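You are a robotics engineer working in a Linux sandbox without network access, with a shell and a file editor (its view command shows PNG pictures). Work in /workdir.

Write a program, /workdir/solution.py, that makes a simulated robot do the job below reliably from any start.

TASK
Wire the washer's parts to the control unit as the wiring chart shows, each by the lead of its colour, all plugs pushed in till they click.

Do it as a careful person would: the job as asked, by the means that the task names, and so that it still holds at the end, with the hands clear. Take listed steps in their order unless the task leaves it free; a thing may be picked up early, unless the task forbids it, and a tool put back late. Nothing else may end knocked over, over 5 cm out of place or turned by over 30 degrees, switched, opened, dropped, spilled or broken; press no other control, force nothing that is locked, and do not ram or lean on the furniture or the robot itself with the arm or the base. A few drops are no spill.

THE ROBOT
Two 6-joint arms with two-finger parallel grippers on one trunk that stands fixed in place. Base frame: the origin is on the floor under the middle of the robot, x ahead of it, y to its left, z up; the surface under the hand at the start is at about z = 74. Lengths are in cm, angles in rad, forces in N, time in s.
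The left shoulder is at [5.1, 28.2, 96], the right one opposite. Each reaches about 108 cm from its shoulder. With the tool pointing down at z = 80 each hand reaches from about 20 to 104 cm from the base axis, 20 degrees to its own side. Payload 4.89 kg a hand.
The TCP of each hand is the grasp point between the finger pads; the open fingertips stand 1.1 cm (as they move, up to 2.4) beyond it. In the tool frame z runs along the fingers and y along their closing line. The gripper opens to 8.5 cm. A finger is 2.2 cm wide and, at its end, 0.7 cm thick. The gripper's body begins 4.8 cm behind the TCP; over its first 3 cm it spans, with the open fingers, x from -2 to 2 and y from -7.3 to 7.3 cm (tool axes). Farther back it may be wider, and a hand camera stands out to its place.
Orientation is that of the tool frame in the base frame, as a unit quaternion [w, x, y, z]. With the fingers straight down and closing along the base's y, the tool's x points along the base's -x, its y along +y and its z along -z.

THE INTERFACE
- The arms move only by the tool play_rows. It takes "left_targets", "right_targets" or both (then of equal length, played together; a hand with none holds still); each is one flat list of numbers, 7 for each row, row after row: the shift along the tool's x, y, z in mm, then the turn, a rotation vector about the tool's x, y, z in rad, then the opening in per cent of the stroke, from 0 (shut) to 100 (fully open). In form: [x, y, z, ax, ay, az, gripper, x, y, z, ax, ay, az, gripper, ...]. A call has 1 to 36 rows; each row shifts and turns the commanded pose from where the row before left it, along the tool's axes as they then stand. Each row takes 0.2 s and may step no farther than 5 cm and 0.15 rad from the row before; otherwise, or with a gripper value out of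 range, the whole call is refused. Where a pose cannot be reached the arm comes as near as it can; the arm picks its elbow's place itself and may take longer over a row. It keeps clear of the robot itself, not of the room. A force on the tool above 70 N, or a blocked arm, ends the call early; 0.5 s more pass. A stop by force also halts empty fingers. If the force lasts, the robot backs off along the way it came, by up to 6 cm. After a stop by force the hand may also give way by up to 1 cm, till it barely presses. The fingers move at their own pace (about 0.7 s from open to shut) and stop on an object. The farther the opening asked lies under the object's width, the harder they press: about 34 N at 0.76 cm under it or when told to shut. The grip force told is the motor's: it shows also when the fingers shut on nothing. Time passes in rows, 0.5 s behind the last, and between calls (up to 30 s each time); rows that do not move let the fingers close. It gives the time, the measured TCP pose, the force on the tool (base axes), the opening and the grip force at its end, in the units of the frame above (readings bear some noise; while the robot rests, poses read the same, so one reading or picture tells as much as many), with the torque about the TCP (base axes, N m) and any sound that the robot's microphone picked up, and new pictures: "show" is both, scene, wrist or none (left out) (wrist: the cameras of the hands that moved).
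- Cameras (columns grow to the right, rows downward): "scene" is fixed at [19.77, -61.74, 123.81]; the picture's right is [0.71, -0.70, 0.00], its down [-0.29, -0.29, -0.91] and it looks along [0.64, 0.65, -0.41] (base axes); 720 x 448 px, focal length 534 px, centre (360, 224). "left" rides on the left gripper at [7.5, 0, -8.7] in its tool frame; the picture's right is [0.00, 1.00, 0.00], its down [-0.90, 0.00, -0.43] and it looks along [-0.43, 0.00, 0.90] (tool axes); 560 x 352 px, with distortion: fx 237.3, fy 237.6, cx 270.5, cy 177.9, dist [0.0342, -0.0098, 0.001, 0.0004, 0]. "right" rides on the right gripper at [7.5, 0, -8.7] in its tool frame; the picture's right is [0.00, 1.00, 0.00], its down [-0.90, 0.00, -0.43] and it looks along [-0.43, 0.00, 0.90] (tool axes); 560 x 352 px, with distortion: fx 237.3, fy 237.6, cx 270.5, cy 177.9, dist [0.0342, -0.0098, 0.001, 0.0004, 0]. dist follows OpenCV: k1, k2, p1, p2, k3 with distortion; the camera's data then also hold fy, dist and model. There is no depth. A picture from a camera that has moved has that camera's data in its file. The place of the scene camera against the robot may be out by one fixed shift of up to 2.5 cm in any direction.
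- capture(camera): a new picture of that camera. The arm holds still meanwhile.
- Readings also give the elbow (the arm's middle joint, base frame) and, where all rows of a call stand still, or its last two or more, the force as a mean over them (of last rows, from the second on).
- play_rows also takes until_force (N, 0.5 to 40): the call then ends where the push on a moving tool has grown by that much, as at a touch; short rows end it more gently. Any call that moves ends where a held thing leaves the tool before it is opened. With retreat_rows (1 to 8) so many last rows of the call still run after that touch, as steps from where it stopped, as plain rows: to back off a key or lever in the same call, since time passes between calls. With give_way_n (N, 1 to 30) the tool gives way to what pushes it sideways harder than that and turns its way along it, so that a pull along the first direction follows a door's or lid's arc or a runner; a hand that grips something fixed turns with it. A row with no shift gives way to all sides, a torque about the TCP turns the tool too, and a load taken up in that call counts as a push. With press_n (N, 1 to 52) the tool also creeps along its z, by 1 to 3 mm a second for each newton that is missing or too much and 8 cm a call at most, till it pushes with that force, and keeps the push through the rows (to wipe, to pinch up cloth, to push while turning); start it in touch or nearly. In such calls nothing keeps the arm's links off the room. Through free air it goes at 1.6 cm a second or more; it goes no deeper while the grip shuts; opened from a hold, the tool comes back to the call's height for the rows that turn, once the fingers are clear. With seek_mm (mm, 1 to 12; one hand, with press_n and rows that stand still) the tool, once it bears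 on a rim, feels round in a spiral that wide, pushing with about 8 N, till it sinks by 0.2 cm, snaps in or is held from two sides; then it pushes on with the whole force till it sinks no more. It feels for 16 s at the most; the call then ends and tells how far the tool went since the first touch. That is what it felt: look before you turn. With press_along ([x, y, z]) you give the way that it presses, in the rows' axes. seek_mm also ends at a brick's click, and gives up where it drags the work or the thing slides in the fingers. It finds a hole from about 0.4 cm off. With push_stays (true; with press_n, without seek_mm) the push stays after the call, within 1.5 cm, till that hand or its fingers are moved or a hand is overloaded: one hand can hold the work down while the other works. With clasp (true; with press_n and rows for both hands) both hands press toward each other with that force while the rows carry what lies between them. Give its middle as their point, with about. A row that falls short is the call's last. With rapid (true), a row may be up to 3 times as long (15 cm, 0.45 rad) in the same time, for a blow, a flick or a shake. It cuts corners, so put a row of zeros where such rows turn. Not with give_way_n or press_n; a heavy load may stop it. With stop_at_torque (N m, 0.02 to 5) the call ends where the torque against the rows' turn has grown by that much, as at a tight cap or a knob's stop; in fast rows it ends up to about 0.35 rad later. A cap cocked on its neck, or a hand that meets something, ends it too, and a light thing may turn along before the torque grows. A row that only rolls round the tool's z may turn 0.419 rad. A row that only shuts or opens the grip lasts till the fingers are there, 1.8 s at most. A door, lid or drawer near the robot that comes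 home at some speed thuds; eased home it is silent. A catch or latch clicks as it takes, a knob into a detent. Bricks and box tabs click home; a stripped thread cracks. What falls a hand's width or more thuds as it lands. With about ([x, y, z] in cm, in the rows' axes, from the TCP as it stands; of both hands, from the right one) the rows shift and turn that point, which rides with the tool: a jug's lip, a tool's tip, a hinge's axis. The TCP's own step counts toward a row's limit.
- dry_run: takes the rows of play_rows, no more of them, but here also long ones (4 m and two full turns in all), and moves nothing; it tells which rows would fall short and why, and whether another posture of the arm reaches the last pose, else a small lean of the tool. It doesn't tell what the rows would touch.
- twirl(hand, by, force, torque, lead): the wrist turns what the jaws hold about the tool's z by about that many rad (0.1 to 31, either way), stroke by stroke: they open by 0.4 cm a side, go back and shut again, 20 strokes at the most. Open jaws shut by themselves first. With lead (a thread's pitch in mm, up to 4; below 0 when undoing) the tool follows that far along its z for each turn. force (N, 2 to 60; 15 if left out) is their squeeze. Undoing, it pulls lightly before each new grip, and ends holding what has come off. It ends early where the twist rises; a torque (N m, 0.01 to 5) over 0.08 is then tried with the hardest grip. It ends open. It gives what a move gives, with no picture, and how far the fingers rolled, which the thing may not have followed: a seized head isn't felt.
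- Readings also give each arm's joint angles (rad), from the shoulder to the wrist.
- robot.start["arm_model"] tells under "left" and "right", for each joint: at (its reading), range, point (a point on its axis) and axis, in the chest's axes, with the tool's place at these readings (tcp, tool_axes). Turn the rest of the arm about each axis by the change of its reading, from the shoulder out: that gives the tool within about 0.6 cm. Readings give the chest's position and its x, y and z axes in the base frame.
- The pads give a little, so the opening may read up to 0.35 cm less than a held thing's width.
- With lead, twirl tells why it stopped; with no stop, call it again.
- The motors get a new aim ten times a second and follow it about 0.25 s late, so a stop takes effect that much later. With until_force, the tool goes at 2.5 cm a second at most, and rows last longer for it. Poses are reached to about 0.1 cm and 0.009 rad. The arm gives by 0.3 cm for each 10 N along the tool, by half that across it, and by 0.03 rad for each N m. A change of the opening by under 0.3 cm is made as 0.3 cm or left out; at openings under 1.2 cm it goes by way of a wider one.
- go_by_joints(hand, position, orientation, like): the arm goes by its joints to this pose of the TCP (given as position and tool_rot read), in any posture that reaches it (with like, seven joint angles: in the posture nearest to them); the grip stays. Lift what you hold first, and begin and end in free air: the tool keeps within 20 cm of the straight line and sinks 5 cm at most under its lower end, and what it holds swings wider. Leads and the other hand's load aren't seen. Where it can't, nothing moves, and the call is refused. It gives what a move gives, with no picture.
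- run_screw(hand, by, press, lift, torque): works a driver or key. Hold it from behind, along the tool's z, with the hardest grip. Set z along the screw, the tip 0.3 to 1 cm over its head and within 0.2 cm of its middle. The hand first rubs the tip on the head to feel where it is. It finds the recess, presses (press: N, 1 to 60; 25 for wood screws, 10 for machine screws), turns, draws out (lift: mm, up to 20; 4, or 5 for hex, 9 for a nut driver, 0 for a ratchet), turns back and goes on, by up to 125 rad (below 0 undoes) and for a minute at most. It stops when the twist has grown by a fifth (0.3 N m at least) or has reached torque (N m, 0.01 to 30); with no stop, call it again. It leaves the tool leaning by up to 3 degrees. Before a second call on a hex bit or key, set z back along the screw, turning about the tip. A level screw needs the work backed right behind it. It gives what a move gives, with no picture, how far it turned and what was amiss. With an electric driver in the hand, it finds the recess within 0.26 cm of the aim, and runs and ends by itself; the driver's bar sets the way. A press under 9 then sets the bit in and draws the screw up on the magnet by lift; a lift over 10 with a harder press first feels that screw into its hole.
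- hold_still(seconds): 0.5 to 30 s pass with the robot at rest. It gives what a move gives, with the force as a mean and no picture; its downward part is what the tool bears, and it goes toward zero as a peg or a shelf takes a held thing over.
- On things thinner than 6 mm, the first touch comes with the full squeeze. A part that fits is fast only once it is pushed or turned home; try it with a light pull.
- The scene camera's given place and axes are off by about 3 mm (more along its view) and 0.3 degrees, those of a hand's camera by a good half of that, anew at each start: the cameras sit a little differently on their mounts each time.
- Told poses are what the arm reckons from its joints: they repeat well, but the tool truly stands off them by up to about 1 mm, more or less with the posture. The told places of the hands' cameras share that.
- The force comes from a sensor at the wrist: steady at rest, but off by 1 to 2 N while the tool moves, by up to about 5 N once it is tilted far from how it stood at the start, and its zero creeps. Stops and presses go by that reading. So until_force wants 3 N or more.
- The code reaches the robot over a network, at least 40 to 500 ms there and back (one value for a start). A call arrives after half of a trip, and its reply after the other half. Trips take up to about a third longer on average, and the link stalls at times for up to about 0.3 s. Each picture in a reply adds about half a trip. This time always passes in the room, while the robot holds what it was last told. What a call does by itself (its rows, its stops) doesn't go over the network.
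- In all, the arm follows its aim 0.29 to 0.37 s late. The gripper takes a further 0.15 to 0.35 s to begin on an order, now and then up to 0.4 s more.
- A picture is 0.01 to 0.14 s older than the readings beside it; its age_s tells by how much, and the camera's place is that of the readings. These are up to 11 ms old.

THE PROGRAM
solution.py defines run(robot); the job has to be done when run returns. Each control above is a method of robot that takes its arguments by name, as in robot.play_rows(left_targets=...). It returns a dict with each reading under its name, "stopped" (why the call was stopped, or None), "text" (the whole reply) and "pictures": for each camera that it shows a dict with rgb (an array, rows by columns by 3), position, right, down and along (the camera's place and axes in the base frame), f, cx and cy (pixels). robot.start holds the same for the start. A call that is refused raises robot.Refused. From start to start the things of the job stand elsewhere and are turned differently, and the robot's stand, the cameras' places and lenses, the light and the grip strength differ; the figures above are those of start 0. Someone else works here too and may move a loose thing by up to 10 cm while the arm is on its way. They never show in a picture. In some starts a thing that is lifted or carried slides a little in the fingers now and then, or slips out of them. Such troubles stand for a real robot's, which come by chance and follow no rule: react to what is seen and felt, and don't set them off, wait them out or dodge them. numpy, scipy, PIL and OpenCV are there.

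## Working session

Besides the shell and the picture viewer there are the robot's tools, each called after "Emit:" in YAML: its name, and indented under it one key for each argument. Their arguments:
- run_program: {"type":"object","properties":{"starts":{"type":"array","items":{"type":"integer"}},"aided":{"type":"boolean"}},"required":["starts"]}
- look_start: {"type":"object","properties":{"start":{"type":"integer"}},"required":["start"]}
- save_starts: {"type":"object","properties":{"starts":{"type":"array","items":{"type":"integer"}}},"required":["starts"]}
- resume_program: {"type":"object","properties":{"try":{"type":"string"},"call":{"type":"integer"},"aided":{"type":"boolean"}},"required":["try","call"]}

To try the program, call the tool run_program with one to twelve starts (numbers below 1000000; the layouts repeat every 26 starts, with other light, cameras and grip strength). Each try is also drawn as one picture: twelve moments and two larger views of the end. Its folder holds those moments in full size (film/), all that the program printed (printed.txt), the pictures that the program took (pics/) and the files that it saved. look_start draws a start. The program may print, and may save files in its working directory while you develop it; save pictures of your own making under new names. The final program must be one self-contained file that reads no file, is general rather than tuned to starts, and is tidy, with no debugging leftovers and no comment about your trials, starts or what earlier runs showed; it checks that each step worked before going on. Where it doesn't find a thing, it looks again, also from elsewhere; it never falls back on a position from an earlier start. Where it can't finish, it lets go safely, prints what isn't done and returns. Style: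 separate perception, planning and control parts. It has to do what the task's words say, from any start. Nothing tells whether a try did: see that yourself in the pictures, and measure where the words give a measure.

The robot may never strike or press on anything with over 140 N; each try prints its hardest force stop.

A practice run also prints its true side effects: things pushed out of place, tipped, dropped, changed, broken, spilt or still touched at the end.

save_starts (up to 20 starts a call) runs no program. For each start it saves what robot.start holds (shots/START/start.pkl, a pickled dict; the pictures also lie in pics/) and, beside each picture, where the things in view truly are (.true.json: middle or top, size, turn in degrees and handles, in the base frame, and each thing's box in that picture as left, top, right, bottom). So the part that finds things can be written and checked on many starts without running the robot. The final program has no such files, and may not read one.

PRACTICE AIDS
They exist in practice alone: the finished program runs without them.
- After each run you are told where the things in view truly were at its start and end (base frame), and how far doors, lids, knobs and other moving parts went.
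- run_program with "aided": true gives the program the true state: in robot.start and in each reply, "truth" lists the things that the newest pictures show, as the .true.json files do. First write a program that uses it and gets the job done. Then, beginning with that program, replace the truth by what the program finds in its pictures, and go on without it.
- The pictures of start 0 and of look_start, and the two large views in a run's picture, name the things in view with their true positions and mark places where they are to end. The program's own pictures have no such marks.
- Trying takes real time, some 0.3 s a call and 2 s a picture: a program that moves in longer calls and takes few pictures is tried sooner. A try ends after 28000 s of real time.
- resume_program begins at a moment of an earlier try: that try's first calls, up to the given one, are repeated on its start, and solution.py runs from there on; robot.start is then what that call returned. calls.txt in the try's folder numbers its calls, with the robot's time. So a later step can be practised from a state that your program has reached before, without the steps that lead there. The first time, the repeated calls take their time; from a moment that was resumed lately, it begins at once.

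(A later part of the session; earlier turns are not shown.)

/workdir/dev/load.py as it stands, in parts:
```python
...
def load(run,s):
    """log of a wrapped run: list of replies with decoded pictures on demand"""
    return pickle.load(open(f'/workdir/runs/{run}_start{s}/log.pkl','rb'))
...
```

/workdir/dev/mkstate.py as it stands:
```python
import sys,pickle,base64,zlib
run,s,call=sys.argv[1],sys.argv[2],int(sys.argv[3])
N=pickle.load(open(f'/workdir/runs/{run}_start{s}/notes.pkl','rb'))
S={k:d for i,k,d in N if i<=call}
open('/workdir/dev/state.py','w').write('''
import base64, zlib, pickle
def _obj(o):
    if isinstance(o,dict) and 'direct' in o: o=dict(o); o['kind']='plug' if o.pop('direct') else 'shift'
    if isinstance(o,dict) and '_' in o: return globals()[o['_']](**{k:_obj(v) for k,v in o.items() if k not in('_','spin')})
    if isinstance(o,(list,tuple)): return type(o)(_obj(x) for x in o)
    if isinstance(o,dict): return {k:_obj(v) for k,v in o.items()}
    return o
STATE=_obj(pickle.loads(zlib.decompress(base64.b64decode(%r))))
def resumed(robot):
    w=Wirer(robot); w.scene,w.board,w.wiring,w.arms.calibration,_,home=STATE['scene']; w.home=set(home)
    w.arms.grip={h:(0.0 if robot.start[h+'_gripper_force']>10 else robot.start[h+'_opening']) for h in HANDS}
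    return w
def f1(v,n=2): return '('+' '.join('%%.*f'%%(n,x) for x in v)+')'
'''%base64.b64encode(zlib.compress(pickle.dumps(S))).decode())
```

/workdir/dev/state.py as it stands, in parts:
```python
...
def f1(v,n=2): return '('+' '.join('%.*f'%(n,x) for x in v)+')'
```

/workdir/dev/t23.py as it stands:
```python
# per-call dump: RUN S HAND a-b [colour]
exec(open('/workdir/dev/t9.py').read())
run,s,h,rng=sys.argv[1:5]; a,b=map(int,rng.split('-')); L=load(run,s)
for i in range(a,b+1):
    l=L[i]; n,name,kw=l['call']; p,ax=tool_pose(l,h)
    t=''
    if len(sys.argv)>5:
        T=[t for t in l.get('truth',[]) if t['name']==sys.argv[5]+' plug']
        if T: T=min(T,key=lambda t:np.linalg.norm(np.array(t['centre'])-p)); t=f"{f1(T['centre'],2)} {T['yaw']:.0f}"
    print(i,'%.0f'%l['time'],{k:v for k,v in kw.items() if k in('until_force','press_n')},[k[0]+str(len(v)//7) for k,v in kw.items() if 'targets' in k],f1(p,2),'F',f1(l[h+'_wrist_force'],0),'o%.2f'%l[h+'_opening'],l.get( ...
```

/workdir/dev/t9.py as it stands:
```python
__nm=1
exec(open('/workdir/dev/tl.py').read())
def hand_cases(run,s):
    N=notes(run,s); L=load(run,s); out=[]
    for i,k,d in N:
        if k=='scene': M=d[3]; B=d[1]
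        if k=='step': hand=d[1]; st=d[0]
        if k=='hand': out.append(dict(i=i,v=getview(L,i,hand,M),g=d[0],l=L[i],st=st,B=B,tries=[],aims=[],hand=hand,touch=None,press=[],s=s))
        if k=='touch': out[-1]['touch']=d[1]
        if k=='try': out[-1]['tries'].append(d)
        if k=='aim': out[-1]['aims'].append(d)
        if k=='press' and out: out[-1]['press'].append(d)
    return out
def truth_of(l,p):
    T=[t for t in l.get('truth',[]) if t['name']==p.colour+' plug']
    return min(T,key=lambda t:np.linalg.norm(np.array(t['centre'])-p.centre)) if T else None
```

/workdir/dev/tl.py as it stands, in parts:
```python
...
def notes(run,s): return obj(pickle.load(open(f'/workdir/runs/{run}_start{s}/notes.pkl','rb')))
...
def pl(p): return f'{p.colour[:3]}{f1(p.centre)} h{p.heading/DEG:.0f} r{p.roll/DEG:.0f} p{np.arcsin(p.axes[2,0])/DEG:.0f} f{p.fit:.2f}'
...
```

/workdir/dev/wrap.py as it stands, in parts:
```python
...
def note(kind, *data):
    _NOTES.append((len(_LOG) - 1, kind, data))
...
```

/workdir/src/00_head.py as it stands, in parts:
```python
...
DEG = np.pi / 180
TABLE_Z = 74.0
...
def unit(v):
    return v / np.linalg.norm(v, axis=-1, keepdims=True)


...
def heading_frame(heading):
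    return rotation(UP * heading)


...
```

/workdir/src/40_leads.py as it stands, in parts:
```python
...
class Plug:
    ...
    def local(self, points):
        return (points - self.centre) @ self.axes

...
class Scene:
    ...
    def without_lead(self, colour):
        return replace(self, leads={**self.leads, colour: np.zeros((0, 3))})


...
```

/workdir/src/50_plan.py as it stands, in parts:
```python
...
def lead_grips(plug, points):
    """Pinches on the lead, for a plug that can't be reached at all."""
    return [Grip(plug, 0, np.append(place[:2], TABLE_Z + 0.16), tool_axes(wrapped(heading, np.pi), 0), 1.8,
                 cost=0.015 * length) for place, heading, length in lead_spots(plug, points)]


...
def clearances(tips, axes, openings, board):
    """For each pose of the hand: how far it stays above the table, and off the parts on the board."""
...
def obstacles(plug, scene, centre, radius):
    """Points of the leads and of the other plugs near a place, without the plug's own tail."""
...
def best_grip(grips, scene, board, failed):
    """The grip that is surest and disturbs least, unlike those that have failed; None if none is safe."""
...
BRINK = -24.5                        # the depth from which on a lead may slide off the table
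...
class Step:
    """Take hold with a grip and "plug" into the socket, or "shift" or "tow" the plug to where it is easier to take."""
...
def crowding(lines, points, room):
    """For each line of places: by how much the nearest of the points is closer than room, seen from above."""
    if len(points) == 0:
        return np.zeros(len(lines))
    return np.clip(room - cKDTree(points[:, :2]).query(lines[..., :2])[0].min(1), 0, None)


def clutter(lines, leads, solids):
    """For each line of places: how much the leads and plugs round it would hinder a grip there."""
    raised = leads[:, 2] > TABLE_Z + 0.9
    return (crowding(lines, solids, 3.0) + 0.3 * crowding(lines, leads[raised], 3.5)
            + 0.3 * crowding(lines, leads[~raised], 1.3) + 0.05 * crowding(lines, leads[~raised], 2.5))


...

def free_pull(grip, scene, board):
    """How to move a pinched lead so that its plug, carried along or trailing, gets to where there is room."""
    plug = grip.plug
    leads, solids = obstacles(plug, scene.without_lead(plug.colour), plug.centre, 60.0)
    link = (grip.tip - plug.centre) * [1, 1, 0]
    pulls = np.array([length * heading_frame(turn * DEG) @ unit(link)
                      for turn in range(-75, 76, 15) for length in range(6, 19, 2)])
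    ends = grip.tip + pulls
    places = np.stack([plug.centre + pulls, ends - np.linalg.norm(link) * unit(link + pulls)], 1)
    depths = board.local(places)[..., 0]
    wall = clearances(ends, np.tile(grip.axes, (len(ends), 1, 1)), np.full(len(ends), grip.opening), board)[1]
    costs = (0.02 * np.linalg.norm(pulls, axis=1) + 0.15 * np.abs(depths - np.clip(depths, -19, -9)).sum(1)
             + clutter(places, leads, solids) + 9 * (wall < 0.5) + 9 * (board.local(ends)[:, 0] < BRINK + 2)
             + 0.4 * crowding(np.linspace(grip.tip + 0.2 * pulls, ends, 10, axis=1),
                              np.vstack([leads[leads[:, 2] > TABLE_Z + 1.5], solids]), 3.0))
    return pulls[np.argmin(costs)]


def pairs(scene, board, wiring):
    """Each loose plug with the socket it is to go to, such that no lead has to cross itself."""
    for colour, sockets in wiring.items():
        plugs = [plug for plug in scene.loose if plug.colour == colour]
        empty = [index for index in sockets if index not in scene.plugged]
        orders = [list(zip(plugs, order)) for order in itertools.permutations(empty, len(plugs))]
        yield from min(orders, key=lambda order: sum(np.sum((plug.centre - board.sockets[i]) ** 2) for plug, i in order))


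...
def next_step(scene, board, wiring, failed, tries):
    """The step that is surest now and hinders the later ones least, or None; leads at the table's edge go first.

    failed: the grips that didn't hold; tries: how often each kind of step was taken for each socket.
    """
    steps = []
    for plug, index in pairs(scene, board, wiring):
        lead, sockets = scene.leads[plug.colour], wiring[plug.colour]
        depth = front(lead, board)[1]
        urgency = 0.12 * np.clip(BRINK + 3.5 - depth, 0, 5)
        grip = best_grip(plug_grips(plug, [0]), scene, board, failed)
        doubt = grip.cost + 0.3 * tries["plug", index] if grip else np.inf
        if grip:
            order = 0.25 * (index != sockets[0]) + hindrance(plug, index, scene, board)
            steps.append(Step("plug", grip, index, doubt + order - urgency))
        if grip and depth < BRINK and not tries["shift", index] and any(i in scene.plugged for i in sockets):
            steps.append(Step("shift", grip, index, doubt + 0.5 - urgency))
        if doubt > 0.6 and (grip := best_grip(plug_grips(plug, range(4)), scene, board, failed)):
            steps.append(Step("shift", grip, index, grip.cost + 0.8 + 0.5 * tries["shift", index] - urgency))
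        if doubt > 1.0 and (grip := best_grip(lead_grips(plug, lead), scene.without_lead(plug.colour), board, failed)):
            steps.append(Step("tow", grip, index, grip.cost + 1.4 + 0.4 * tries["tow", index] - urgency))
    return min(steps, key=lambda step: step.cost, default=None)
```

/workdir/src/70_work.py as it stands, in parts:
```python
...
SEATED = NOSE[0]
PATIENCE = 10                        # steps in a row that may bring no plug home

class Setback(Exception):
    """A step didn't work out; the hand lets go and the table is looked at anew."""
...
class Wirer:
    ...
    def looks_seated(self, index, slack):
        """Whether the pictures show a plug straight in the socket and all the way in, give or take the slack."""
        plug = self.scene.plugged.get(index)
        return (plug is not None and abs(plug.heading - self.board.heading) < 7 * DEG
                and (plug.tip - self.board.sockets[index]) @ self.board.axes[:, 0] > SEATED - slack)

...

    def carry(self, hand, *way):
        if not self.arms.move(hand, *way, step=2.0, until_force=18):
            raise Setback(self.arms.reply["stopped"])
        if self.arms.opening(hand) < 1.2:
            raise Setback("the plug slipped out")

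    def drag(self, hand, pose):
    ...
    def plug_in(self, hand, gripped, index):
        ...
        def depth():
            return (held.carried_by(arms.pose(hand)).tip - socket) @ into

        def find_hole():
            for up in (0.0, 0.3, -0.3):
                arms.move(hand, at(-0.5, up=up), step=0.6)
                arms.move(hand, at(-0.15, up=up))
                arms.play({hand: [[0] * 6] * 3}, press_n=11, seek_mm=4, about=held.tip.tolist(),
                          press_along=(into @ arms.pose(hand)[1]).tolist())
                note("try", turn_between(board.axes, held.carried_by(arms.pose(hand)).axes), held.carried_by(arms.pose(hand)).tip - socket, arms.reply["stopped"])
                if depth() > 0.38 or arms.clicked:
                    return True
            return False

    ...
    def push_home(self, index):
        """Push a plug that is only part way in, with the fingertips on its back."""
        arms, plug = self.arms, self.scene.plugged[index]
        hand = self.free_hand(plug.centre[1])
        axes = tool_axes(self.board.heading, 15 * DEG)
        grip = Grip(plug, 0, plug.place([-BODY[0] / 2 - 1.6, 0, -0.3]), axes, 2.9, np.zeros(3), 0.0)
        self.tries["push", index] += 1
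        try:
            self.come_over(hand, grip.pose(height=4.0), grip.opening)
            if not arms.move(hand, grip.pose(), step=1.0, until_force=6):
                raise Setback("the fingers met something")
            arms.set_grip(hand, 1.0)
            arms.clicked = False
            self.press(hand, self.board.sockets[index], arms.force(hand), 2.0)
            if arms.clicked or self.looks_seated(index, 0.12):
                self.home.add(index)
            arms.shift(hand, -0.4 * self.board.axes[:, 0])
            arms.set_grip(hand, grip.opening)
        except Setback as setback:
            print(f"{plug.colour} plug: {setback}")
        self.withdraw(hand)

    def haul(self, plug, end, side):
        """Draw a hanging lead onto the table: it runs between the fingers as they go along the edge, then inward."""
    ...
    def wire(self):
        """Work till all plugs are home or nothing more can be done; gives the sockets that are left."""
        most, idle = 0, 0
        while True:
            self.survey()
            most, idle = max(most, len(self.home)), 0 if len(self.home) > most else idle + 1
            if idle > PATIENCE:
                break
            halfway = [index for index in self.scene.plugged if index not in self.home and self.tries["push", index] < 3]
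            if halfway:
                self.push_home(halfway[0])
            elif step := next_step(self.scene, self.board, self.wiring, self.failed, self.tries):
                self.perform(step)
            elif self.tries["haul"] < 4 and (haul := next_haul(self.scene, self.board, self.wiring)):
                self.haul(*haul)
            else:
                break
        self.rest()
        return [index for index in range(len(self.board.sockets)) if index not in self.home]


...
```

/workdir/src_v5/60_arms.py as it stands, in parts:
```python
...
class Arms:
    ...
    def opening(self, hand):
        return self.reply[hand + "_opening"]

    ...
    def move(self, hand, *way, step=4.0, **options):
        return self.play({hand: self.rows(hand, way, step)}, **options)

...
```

```bash
cd /workdir && python3 - <<'EOF'
def sub(path, a, b, n=1):
    s=open(path).read(); assert s.count(a)==n,(path,a,s.count(a)); open(path,'w').write(s.replace(a,b))
P,W='src/50_plan.py','src/70_work.py'
s=open(P).read(); i=s.index('def free_pull('); j=s.index('def pairs(')
open(P,'w').write(s[:i]+'''def free_pull(grip, scene, board):
    """How to move a pinched lead so that the plug that trails behind gets to where there is room."""
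    plug = grip.plug
    leads, solids = obstacles(plug, scene.without_lead(plug.colour), plug.centre, 70.0)
    link = (grip.tip - plug.centre) * [1, 1, 0]
    pulls = np.array([length * heading_frame(turn * DEG) @ unit(link)
                      for turn in range(-75, 76, 15) for length in range(10, 27, 2)])
    ends, spans = grip.tip + pulls, link + pulls
    drawn = np.linalg.norm(spans, axis=1) - np.linalg.norm(link)
    places = plug.centre + np.clip(drawn[:, None] - [2.0, 4.5, 7.0], 0, None)[..., None] * unit(spans)[:, None]
    depths = board.local(places)[..., 0]
    wall = clearances(ends, np.tile(grip.axes, (len(ends), 1, 1)), np.full(len(ends), grip.opening), board)[1]
    costs = (0.02 * np.linalg.norm(pulls, axis=1) + 0.3 * np.abs(depths - np.clip(depths, -19, -9)).mean(1)
             + clutter(places, leads, solids) + 9 * (wall < 0.5) + 9 * (board.local(ends)[:, 0] < BRINK + 2)
             + 0.2 * crowding(np.linspace(grip.tip + 0.2 * pulls, ends, 12, axis=1),
                              np.vstack([leads[leads[:, 2] > TABLE_Z + 1.5], solids]), 3.0))
    return pulls[np.argmin(costs)]


'''+s[j:])
sub(W,'''    def carry(self, hand, *way):
        if not self.arms.move(hand, *way, step=2.0, until_force=18):
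            raise Setback(self.arms.reply["stopped"])
        if self.arms.opening(hand) < 1.2:
            raise Setback("the plug slipped out")
''','''    def check_hold(self, hand):
        if self.arms.opening(hand) < 1.2:
            raise Setback("the plug slipped out")

    def carry(self, hand, *way):
        arrived = self.arms.move(hand, *way, step=2.0, until_force=18)
        self.check_hold(hand)
        if not arrived:
            raise Setback("the plug was held back on its way")
''')
sub(W,'''                if depth() > 0.38 or arms.clicked:''','''                self.check_hold(hand)
                if depth() > 0.38 or arms.clicked:''')
EOF
cat > dev/t38.py <<'EOF'
exec(open('/workdir/dev/t9.py').read())
for a in sys.argv[1:]:
    run,s,call=a.split(':')
    sc,B,W=[d for i,k,d in notes(run,s) if k=='scene' and i<=int(call)][-1][:3]
    for plug,index in pairs(sc,B,W):
        g=best_grip(lead_grips(plug,sc.leads[plug.colour]),sc.without_lead(plug.colour),B,[])
        if g: print(a,pl(plug),'pinch',f1(g.tip),'c%.2f'%g.cost,'pull',f1(free_pull(g,sc,B)))
EOF
python3 dev/t38.py 020:51:263 020:51:387 020:57:324 020:60:311 020:60:340 022:51:24 022:51:171;  python3 dev/mkstate.py 020 51 387; dev/build.sh dev/state.py dev/exp_wire.py
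```

```text
020:51:263 pur(76.0 11.5 74.8) h95 r1 p-1 f0.70 pinch (72.9 -15.9 74.2) c0.40 pull (-8.7 -22.4 0.0)
020:51:263 blu(83.4 35.6 74.8) h74 r-6 p-0 f0.89 pinch (79.6 11.9 74.2) c1.97 pull (-13.9 -17.1 0.0)
020:51:387 pur(80.4 6.2 75.2) h23 r-0 p-23 f0.81 pinch (73.0 -15.9 74.2) c0.35 pull (-8.3 -24.6 0.0)
020:57:324 yel(84.4 -33.2 74.8) h-73 r0 p-0 f0.80 pinch (79.2 -20.5 74.2) c0.18 pull (-13.3 17.6 0.0)
020:60:311 gre(71.6 -42.8 74.8) h-88 r2 p0 f0.88 pinch (71.5 -37.9 74.2) c0.05 pull (-2.9 9.6 0.0)
020:60:311 blu(84.2 -27.0 74.8) h-59 r-3 p-0 f0.80 pinch (77.2 -14.7 74.2) c0.35 pull (-10.0 17.3 0.0)
020:60:340 blu(84.2 -27.0 74.8) h-59 r-2 p-0 f0.71 pinch (77.3 -14.9 74.2) c0.44 pull (-10.0 17.3 0.0)
022:51:24 pur(78.9 2.7 75.3) h11 r-2 p-21 f0.68 pinch (70.9 -8.1 74.2) c0.20 pull (-3.0 -25.8 0.0)
022:51:171 pur(82.8 -1.0 75.4) h24 r5 p-23 f0.67 pinch (65.9 -22.9 74.2) c0.94 pull (-2.4 -17.8 0.0)
1694 solution.py
```

Emit:
resume_program:
  try: "020_start51"
  call: 387

```text
start 51: the program ran to its end; ended at 1413 s after 190 calls; force stops 0; side effects: none; picture: runs/023_start51/film.png
truly, at the start (base frame, cm): red lead middle [81.5, 16.4, 74.3]; red plug middle [80.9, 44.4, 74.8], turned 1.0 degrees; red plug middle [82.7, -11.4, 74.8], turned 179.0 degrees; blue lead middle [78.5, 8.2, 74.4]; blue plug middle [82.8, 35.9, 74.8], turned -10.0 degrees; blue plug middle [75.9, -19.7, 74.8], turned 178.0 degrees; yellow lead middle [78.3, 5.4, 74.4]; yellow plug middle [73.9, 33.1, 74.8], turned 10.0 degrees; yellow plug middle [84.3, -22.0, 74.8], turned -163.0 degrees; green lead middle [66.9, -0.7, 74.3]; green plug middle [67.2, 27.4, 74.8], turned -1.0 degrees; green plug middle [66.5, -28.8, 74.8], turned 179.0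 degrees; purple lead middle [80.7, -11.9, 74.4]; purple plug middle [83.7, 16.0, 74.8], turned -6.0 degrees; purple plug middle [77.7, -39.8, 74.8], turned 173.0 degrees
truly, at the end (base frame, cm): red lead middle [79.1, 11.4, 76.9]; red plug middle [84.9, 31.9, 78.5], turned 93.0 degrees; red plug middle [84.8, 4.2, 78.5], turned -91.0 degrees; blue lead middle [75.0, -0.1, 75.7]; blue plug middle [84.9, 19.4, 78.5], turned -87.0 degrees; blue plug middle [84.9, -8.5, 78.5], turned -87.0 degrees; yellow lead middle [75.4, -2.3, 76.8]; yellow plug middle [84.8, 8.4, 78.5], turned -90.0 degrees; yellow plug middle [85.0, -17.5, 78.5], turned 89.0 degrees; green lead middle [73.7, -15.1, 76.4]; green plug middle [84.9, 0.1, 78.5], turned -93.0 degrees; green plug middle [84.9, -26.0, 78.4], turned -89.0 degrees; purple lead middle [72.8, -20.2, 75.6]; purple plug middle [85.0, -4.2, 78.5], turned -91.0 degrees; purple plug middle [85.0, -34.5, 78.5], turned -89.0 degrees
purple plug: the fingers met something
purple plug: the plug was held back on its way
purple plug: the plug was held back on its way
purple plug: the fingers closed to 0.11 cm
purple plug: the fingers closed to 0.00 cm
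purple plug: the fingers closed to 0.00 cm
purple plug: the fingers closed to 0.00 cm
[]
```

```bash
cd /workdir; python3 dev/tl.py 023 51 | cut -c1-280;  python3 dev/t23.py 023 51 right 12-18 | cut -c1-150
```

```text
== 51
#7 1+9/9 R pur(80.4 6.2 75.3) h23 r-2 p-23 f0.82 ->tow q0 c0.35 (-13.5 -17.0 -7.3) o1.8 e0 z(0 0) !!pull (array([ -8.31, -24.64,   0.  ]),)
#26 1+9/9 R pur(80.2 -1.4 75.2) h40 r-87 p-9 f0.64 ->5 q0 c1.71 (-0.3 0.3 -0.0) o3.0 e0 z(6 -0) !!setback ('the fingers met something',)
#41 1+9/9 R pur(80.0 -1.2 75.2) h41 r-90 p-9 f0.55 ->5 q0 c1.90 (-0.3 0.3 -0.0) o2.9 e-3 z(6 -0) !!setback ('the plug was held back on its way',)
#61 1+9/9 R pur(80.1 -1.7 75.3) h35 r88 p-14 f0.62 ->5 q0 c1.89 (-0.7 -0.3 -0.0) o2.9 e0 z(1 0) !!setback ('the plug was held back on its way',)
#79 1+9/9 R pur(83.6 -3.1 75.3) h40 r-0 p-19 f0.72 ->tow q0 c1.18 (-23.6 -3.0 -9.3) o1.8 e0 z(0 0) !!setback ('the fingers closed to 0.11 cm',)
#94 1+9/9 R pur(83.6 -3.1 75.3) h40 r1 p-19 f0.72 ->tow q0 c1.42 (-22.9 -2.7 -9.0) o1.8 e0 z(0 0) !!setback ('the fingers closed to 0.00 cm',)
#109 1+9/9 R pur(83.7 -3.1 75.2) h41 r1 p-19 f0.73 ->tow q0 c1.76 (-25.2 -4.5 -9.8) o1.8 e0 z(0 0) !!setback ('the fingers closed to 0.00 cm',)
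#124 1+9/9 R pur(83.6 -3.1 75.2) h41 r1 p-17 f0.74 ->tow q0 c1.40 (-22.5 -2.0 -8.2) o1.8 e0 z(0 0) !!pull (array([ -0.01, -26.  ,   0.  ]),)
#142 1+9/9 R pur(74.3 -11.6 75.0) h43 r-1 p-8 f0.62 ->shift q0 c0.96 (-0.8 -0.0 -0.3) o2.6 e-4 z(7 -7) !!setback ('the fingers closed to 0.00 cm',)
#159 1+9/9 R pur(77.8 -8.3 74.8) h53 r-0 p-2 f0.71 ->5 q0 c1.22 (0.0 0.1 0.3) o2.8 e-3 z(13 -14) |hand (0.05 0.20) (8 0) s(0.03 0.00) |t(0.22 0.05) -0 | (0.63 0.05 -0.06)(-1 0 -1) |P13.2 0.5 click
#189 0+10/10
12 1004 {} ['r1'] (73.02 -15.42 76.44) F (0 -0 1) o0.29   
13 1006 {'until_force': 8} ['r2'] (72.27 -17.96 77.77) F (0 1 1) o0.29   
14 1012 {'until_force': 8} ['r12'] (68.83 -28.33 77.86) F (2 2 0) o0.29  stopped in row 7 (right hand): the force on the tool changed by as muc 
15 1013 {'until_force': 8} ['r7'] (68.69 -28.89 77.91) F (4 3 0) o0.29  stopped in row 1 (right hand): the force on the tool changed by as muc 
16 1014 {'until_force': 8} ['r6'] (68.67 -29.11 77.93) F (5 5 1) o0.29  stopped in row 1 (right hand): the force on the tool changed by as muc 
17 1017 {} ['r1'] (68.73 -29.02 77.99) F (2 1 0) o1.80   
18 1018 {} ['r3'] (68.62 -29.12 82.75) F (7 3 -2) o1.87   
```

```bash
cd /workdir; cat > dev/t39.py <<'EOF'
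exec(open('/workdir/dev/t9.py').read())
import os
for run,s,J in (('020','51',(2,3,4)),('023','51',(2,3,4))):
    for j in J: print(run,j,' '.join('%d:%.2f/%.0f'%(i,(d[0].plugged[j].tip-d[1].sockets[j])[0],d[0].plugged[j].heading/DEG) for i,k,d in notes(run,s) if k=='scene' and j in d[0].plugged)[:260])
X=[]
for run in ('012','018'):
  for d0 in sorted(glob.glob(f'/workdir/runs/{run}_*')):
    s=os.path.basename(d0).split('_start')[1]; L=load(run,s); T={}
    for i,l in enumerate(L):
        for t in l.get('truth',[]):
            if 'plug' in t['name'] and t['centre'][0]>84.5 and abs(t['centre'][2]-78.5)<.3: T.setdefault((t['name'],round(t['centre'][1]/4)),[]).append((i,t['centre'][0],t['yaw']))
    for k,v in T.items(): X.append((v[-1][1],run,s,k,v))
print(np.histogram([x[0] for x in X],np.arange(84.7,85.1,.02)))
for x in sorted(X,key=lambda x:x[0])[:8]: print(x[:4],[(i,a,round(b)) for i,a,b in x[4][::max(1,len(x[4])//7)]])
EOF
python3 dev/t39.py
```

```text
020 2 134:1.02/-0 152:1.00/-0 180:0.99/-0 208:0.99/-0 235:1.00/-0 263:1.00/-1 282:0.90/3 298:0.90/3 316:0.91/3 344:0.92/2 387:0.92/2 402:0.91/1 418:0.92/2 433:0.92/1 449:0.88/2 465:0.87/1 480:0.88/2 496:0.88/3 511:0.87/3 527:0.87/3 543:0.88/3 559:0.88/2
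020 3 180:0.99/-0 208:0.98/0 235:1.00/0 263:1.00/-0 282:1.00/0 298:1.00/1 316:0.99/0 344:1.00/-0 387:1.00/1 402:0.92/0 418:0.97/-1 433:0.93/-1 449:0.94/-3 465:0.94/-3 480:0.92/0 496:0.98/-0 511:0.92/-0 527:0.95/-2 543:0.94/-3 559:0.95/-4
020 4 42:1.00/1 60:0.98/0 88:1.02/-0 106:1.01/1 134:1.01/0 152:1.00/0 180:0.98/-1 208:0.98/-1 235:1.00/-1 263:0.99/-0 282:0.99/-1 298:0.98/-1 316:1.00/-1 344:0.99/-1 387:1.00/-1 402:1.00/-1 418:0.97/-1 433:0.99/-1 449:0.99/-0 465:0.98/-0 480:0.99/0 496:1.00/-0 511:0
023 2 7:0.93/2 26:0.90/-1 41:0.92/-1 61:0.93/-2 79:0.91/-1 94:0.92/-2 109:0.90/-2 124:0.91/-2 142:0.90/-1 159:0.92/-1 189:0.91/-0
023 3 7:1.01/1 26:0.96/3 41:0.92/2 61:0.91/-2 79:0.86/-1 94:0.86/-2 109:0.88/-1 124:0.88/-2 142:0.88/1 159:0.88/-1 189:0.88/-2
023 4 7:0.99/-1 26:0.96/3 41:0.96/2 61:0.96/-3 79:0.89/-4 94:0.88/-4 109:0.91/-3 124:0.90/-4 142:0.91/-4 159:0.91/-3 189:0.90/-4
(array([  0,   0,   0,   0,   0,   2,   0,   0,   0,   0,  31,   0,   0,   0,   0, 205,   0,   0,   0]), array([84.7 , 84.72, 84.74, 84.76, 84.78, 84.8 , 84.82, 84.84, 84.86, 84.88, 84.9 , 84.92, 84.94, 84.96, 84.98, 85.  , 85.02, 85.04, 85.06, 85.08]))
(84.8, '012', '17', ('red plug', 0)) [(52, 84.8, -90), (117, 84.8, -88), (182, 84.8, -87), (247, 84.8, -87), (312, 84.8, -87), (377, 84.8, -87), (442, 84.8, -87), (507, 84.8, -87)]
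(84.8, '012', '19', ('yellow plug', 2)) [(141, 84.6, -91), (174, 84.8, -91), (207, 84.8, -90), (240, 84.8, -90), (273, 84.8, -90), (306, 84.8, -92), (339, 84.8, -93), (372, 84.8, -93)]
(84.9, '012', '10', ('green plug', 0)) [(28, 84.6, -90), (76, 84.9, -90), (124, 84.9, -89), (172, 84.9, -89), (220, 84.9, -89), (268, 84.9, -89), (316, 84.9, -88), (364, 84.9, -88)]
(84.9, '012', '12', ('yellow plug', 2)) [(143, 84.9, -91), (173, 84.9, -91), (203, 84.9, -93), (233, 84.9, -93), (263, 84.9, -93), (293, 84.9, -93), (323, 84.9, -93), (353, 84.9, -93)]
(84.9, '012', '14', ('yellow plug', 2)) [(115, 84.6, -89), (158, 84.9, -92), (201, 84.9, -92), (244, 84.9, -92), (287, 84.9, -92), (330, 84.9, -92), (373, 84.9, -92)]
(84.9, '012', '14', ('blue plug', -2)) [(246, 84.9, -91), (270, 85.0, -91), (294, 85.0, -90), (318, 85.0, -90), (342, 85.0, -88), (366, 85.0, -88), (390, 85.0, -88), (414, 84.9, -87)]
(84.9, '012', '14', ('green plug', -6)) [(273, 84.6, -91), (293, 84.9, -91), (313, 84.9, -92), (333, 84.9, -92), (353, 84.9, -92), (373, 84.9, -92), (393, 84.9, -92), (413, 84.9, -92)]
(84.9, '012', '14', ('yellow plug', -4)) [(299, 84.6, -91), (315, 84.9, -91), (331, 84.9, -90), (347, 84.9, -90), (363, 84.9, -89), (379, 84.9, -89), (395, 84.9, -89), (411, 84.9, -89)]
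```

```bash
cd /workdir && cat > dev/t40.py <<'EOF'
exec(open('/workdir/dev/t9.py').read())
import os
from collections import defaultdict
G=defaultdict(list)
for run in ('012','018'):
  for d0 in sorted(glob.glob(f'/workdir/runs/{run}_*')):
    s=os.path.basename(d0).split('_start')[1]; L=load(run,s)
    i,k,d=[n for n in notes(run,s) if n[1]=='scene'][-1]
    T=[t for l in L[i-6:i+1] for t in l.get('truth',[]) if 'plug' in t['name']]
    for j,p in d[0].plugged.items():
        t=min(T,key=lambda t:np.linalg.norm(np.array(t['centre'])-p.centre))
        G[t['centre'][0]].append((p.tip-d[1].sockets[j])@d[1].axes[:,0])
for k in sorted(G): print(k,len(G[k]),np.percentile(G[k],[0,5,25,50,75,95,100]),[(th,round(np.mean(np.array(G[k])<th),2)) for th in (.88,.9,.93)])
EOF
python3 dev/t40.py; python3 dev/t23.py 012 17 right 36-46 red | cut -c1-170
```

```text
84.8 2 [0.8  0.8  0.82 0.84 0.87 0.89 0.89] [(0.88, np.float64(0.5)), (0.9, np.float64(1.0)), (0.93, np.float64(1.0))]
84.9 31 [0.8  0.85 0.91 0.95 0.99 1.08 1.1 ] [(0.88, np.float64(0.13)), (0.9, np.float64(0.19)), (0.93, np.float64(0.32))]
85.0 204 [0.87 0.92 0.98 1.   1.04 1.1  1.18] [(0.88, np.float64(0.0)), (0.9, np.float64(0.03)), (0.93, np.float64(0.09))]
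36 105 {} ['l9', 'r9'] (82.94 -41.69 89.01) F (-0 3 -0) o1.27   (69.40 -21.20 74.80) 170
37 106 {} ['l4', 'r4'] (82.94 -37.70 88.95) F (-1 2 -0) o1.27   (69.40 -21.20 74.80) 170
38 108 {} ['l7', 'r7'] (82.94 -33.65 89.03) F (0 2 -0) o1.27   (69.40 -21.20 74.80) 170
39 114 {} ['l6'] (82.95 -33.70 89.03) F (-1 3 -0) o1.27   (69.40 -21.20 74.80) 170
40 118 {} ['r14'] (69.75 -19.26 88.96) F (0 1 0) o2.88   (69.40 -21.20 74.80) 170
41 120 {} ['r5'] (69.69 -19.17 82.75) F (-0 1 0) o2.88   (69.40 -21.20 74.80) 170
42 121 {} ['r2'] (69.62 -19.58 79.71) F (-1 1 -0) o2.88   (69.40 -21.20 74.80) 170
43 123 {'until_force': 6} ['r3'] (69.57 -20.00 77.27) F (-0 1 1) o2.88   (69.40 -21.20 74.80) 170
44 124 {} ['r1'] (69.57 -19.99 77.28) F (-0 1 1) o1.93   (69.40 -21.20 74.80) 170
45 137 {'until_force': 18} ['r21'] (80.08 -0.83 84.50) F (-0 -0 -0) o1.93   (81.30 -0.90 82.00) -90
46 138 {} ['r3'] (80.17 -0.89 80.91) F (0 0 1) o1.88   (81.40 -0.90 78.50) -90
```

```bash
cd /workdir && python3 - <<'EOF'
def sub(path, a, b, n=1):
    s=open(path).read(); assert s.count(a)==n,(path,a,s.count(a)); open(path,'w').write(s.replace(a,b))
P,W='src/50_plan.py','src/70_work.py'
sub(P,'''            steps.append(Step("shift", grip, index, grip.cost + 0.8 + 0.5 * tries["shift", index] - urgency))''',
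'''            detour = 0.45 if doubt > 1.5 else 0.8
            steps.append(Step("shift", grip, index, grip.cost + detour + 0.5 * tries["shift", index] - urgency))''')
sub(W,"PATIENCE = 10 ","PATIENCE = 15 ")
sub(W,'''            if halfway:
''','''            shallow = [index for index in self.home if not self.looks_seated(index, 0.1) and not self.tries["push", index]]
            if halfway:
''')
sub(W,'''                self.haul(*haul)
''','''                self.haul(*haul)
            elif shallow:
                self.push_home(shallow[0])
''')
sub(W,'''        self.tries["push", index] += 1
''','''        self.tries["push", index] += 1
        note("push", index)
''')
EOF
rm -rf src_v6; cp -r src src_v6; dev/build.sh /dev/null
```

```text
1682 solution.py
```

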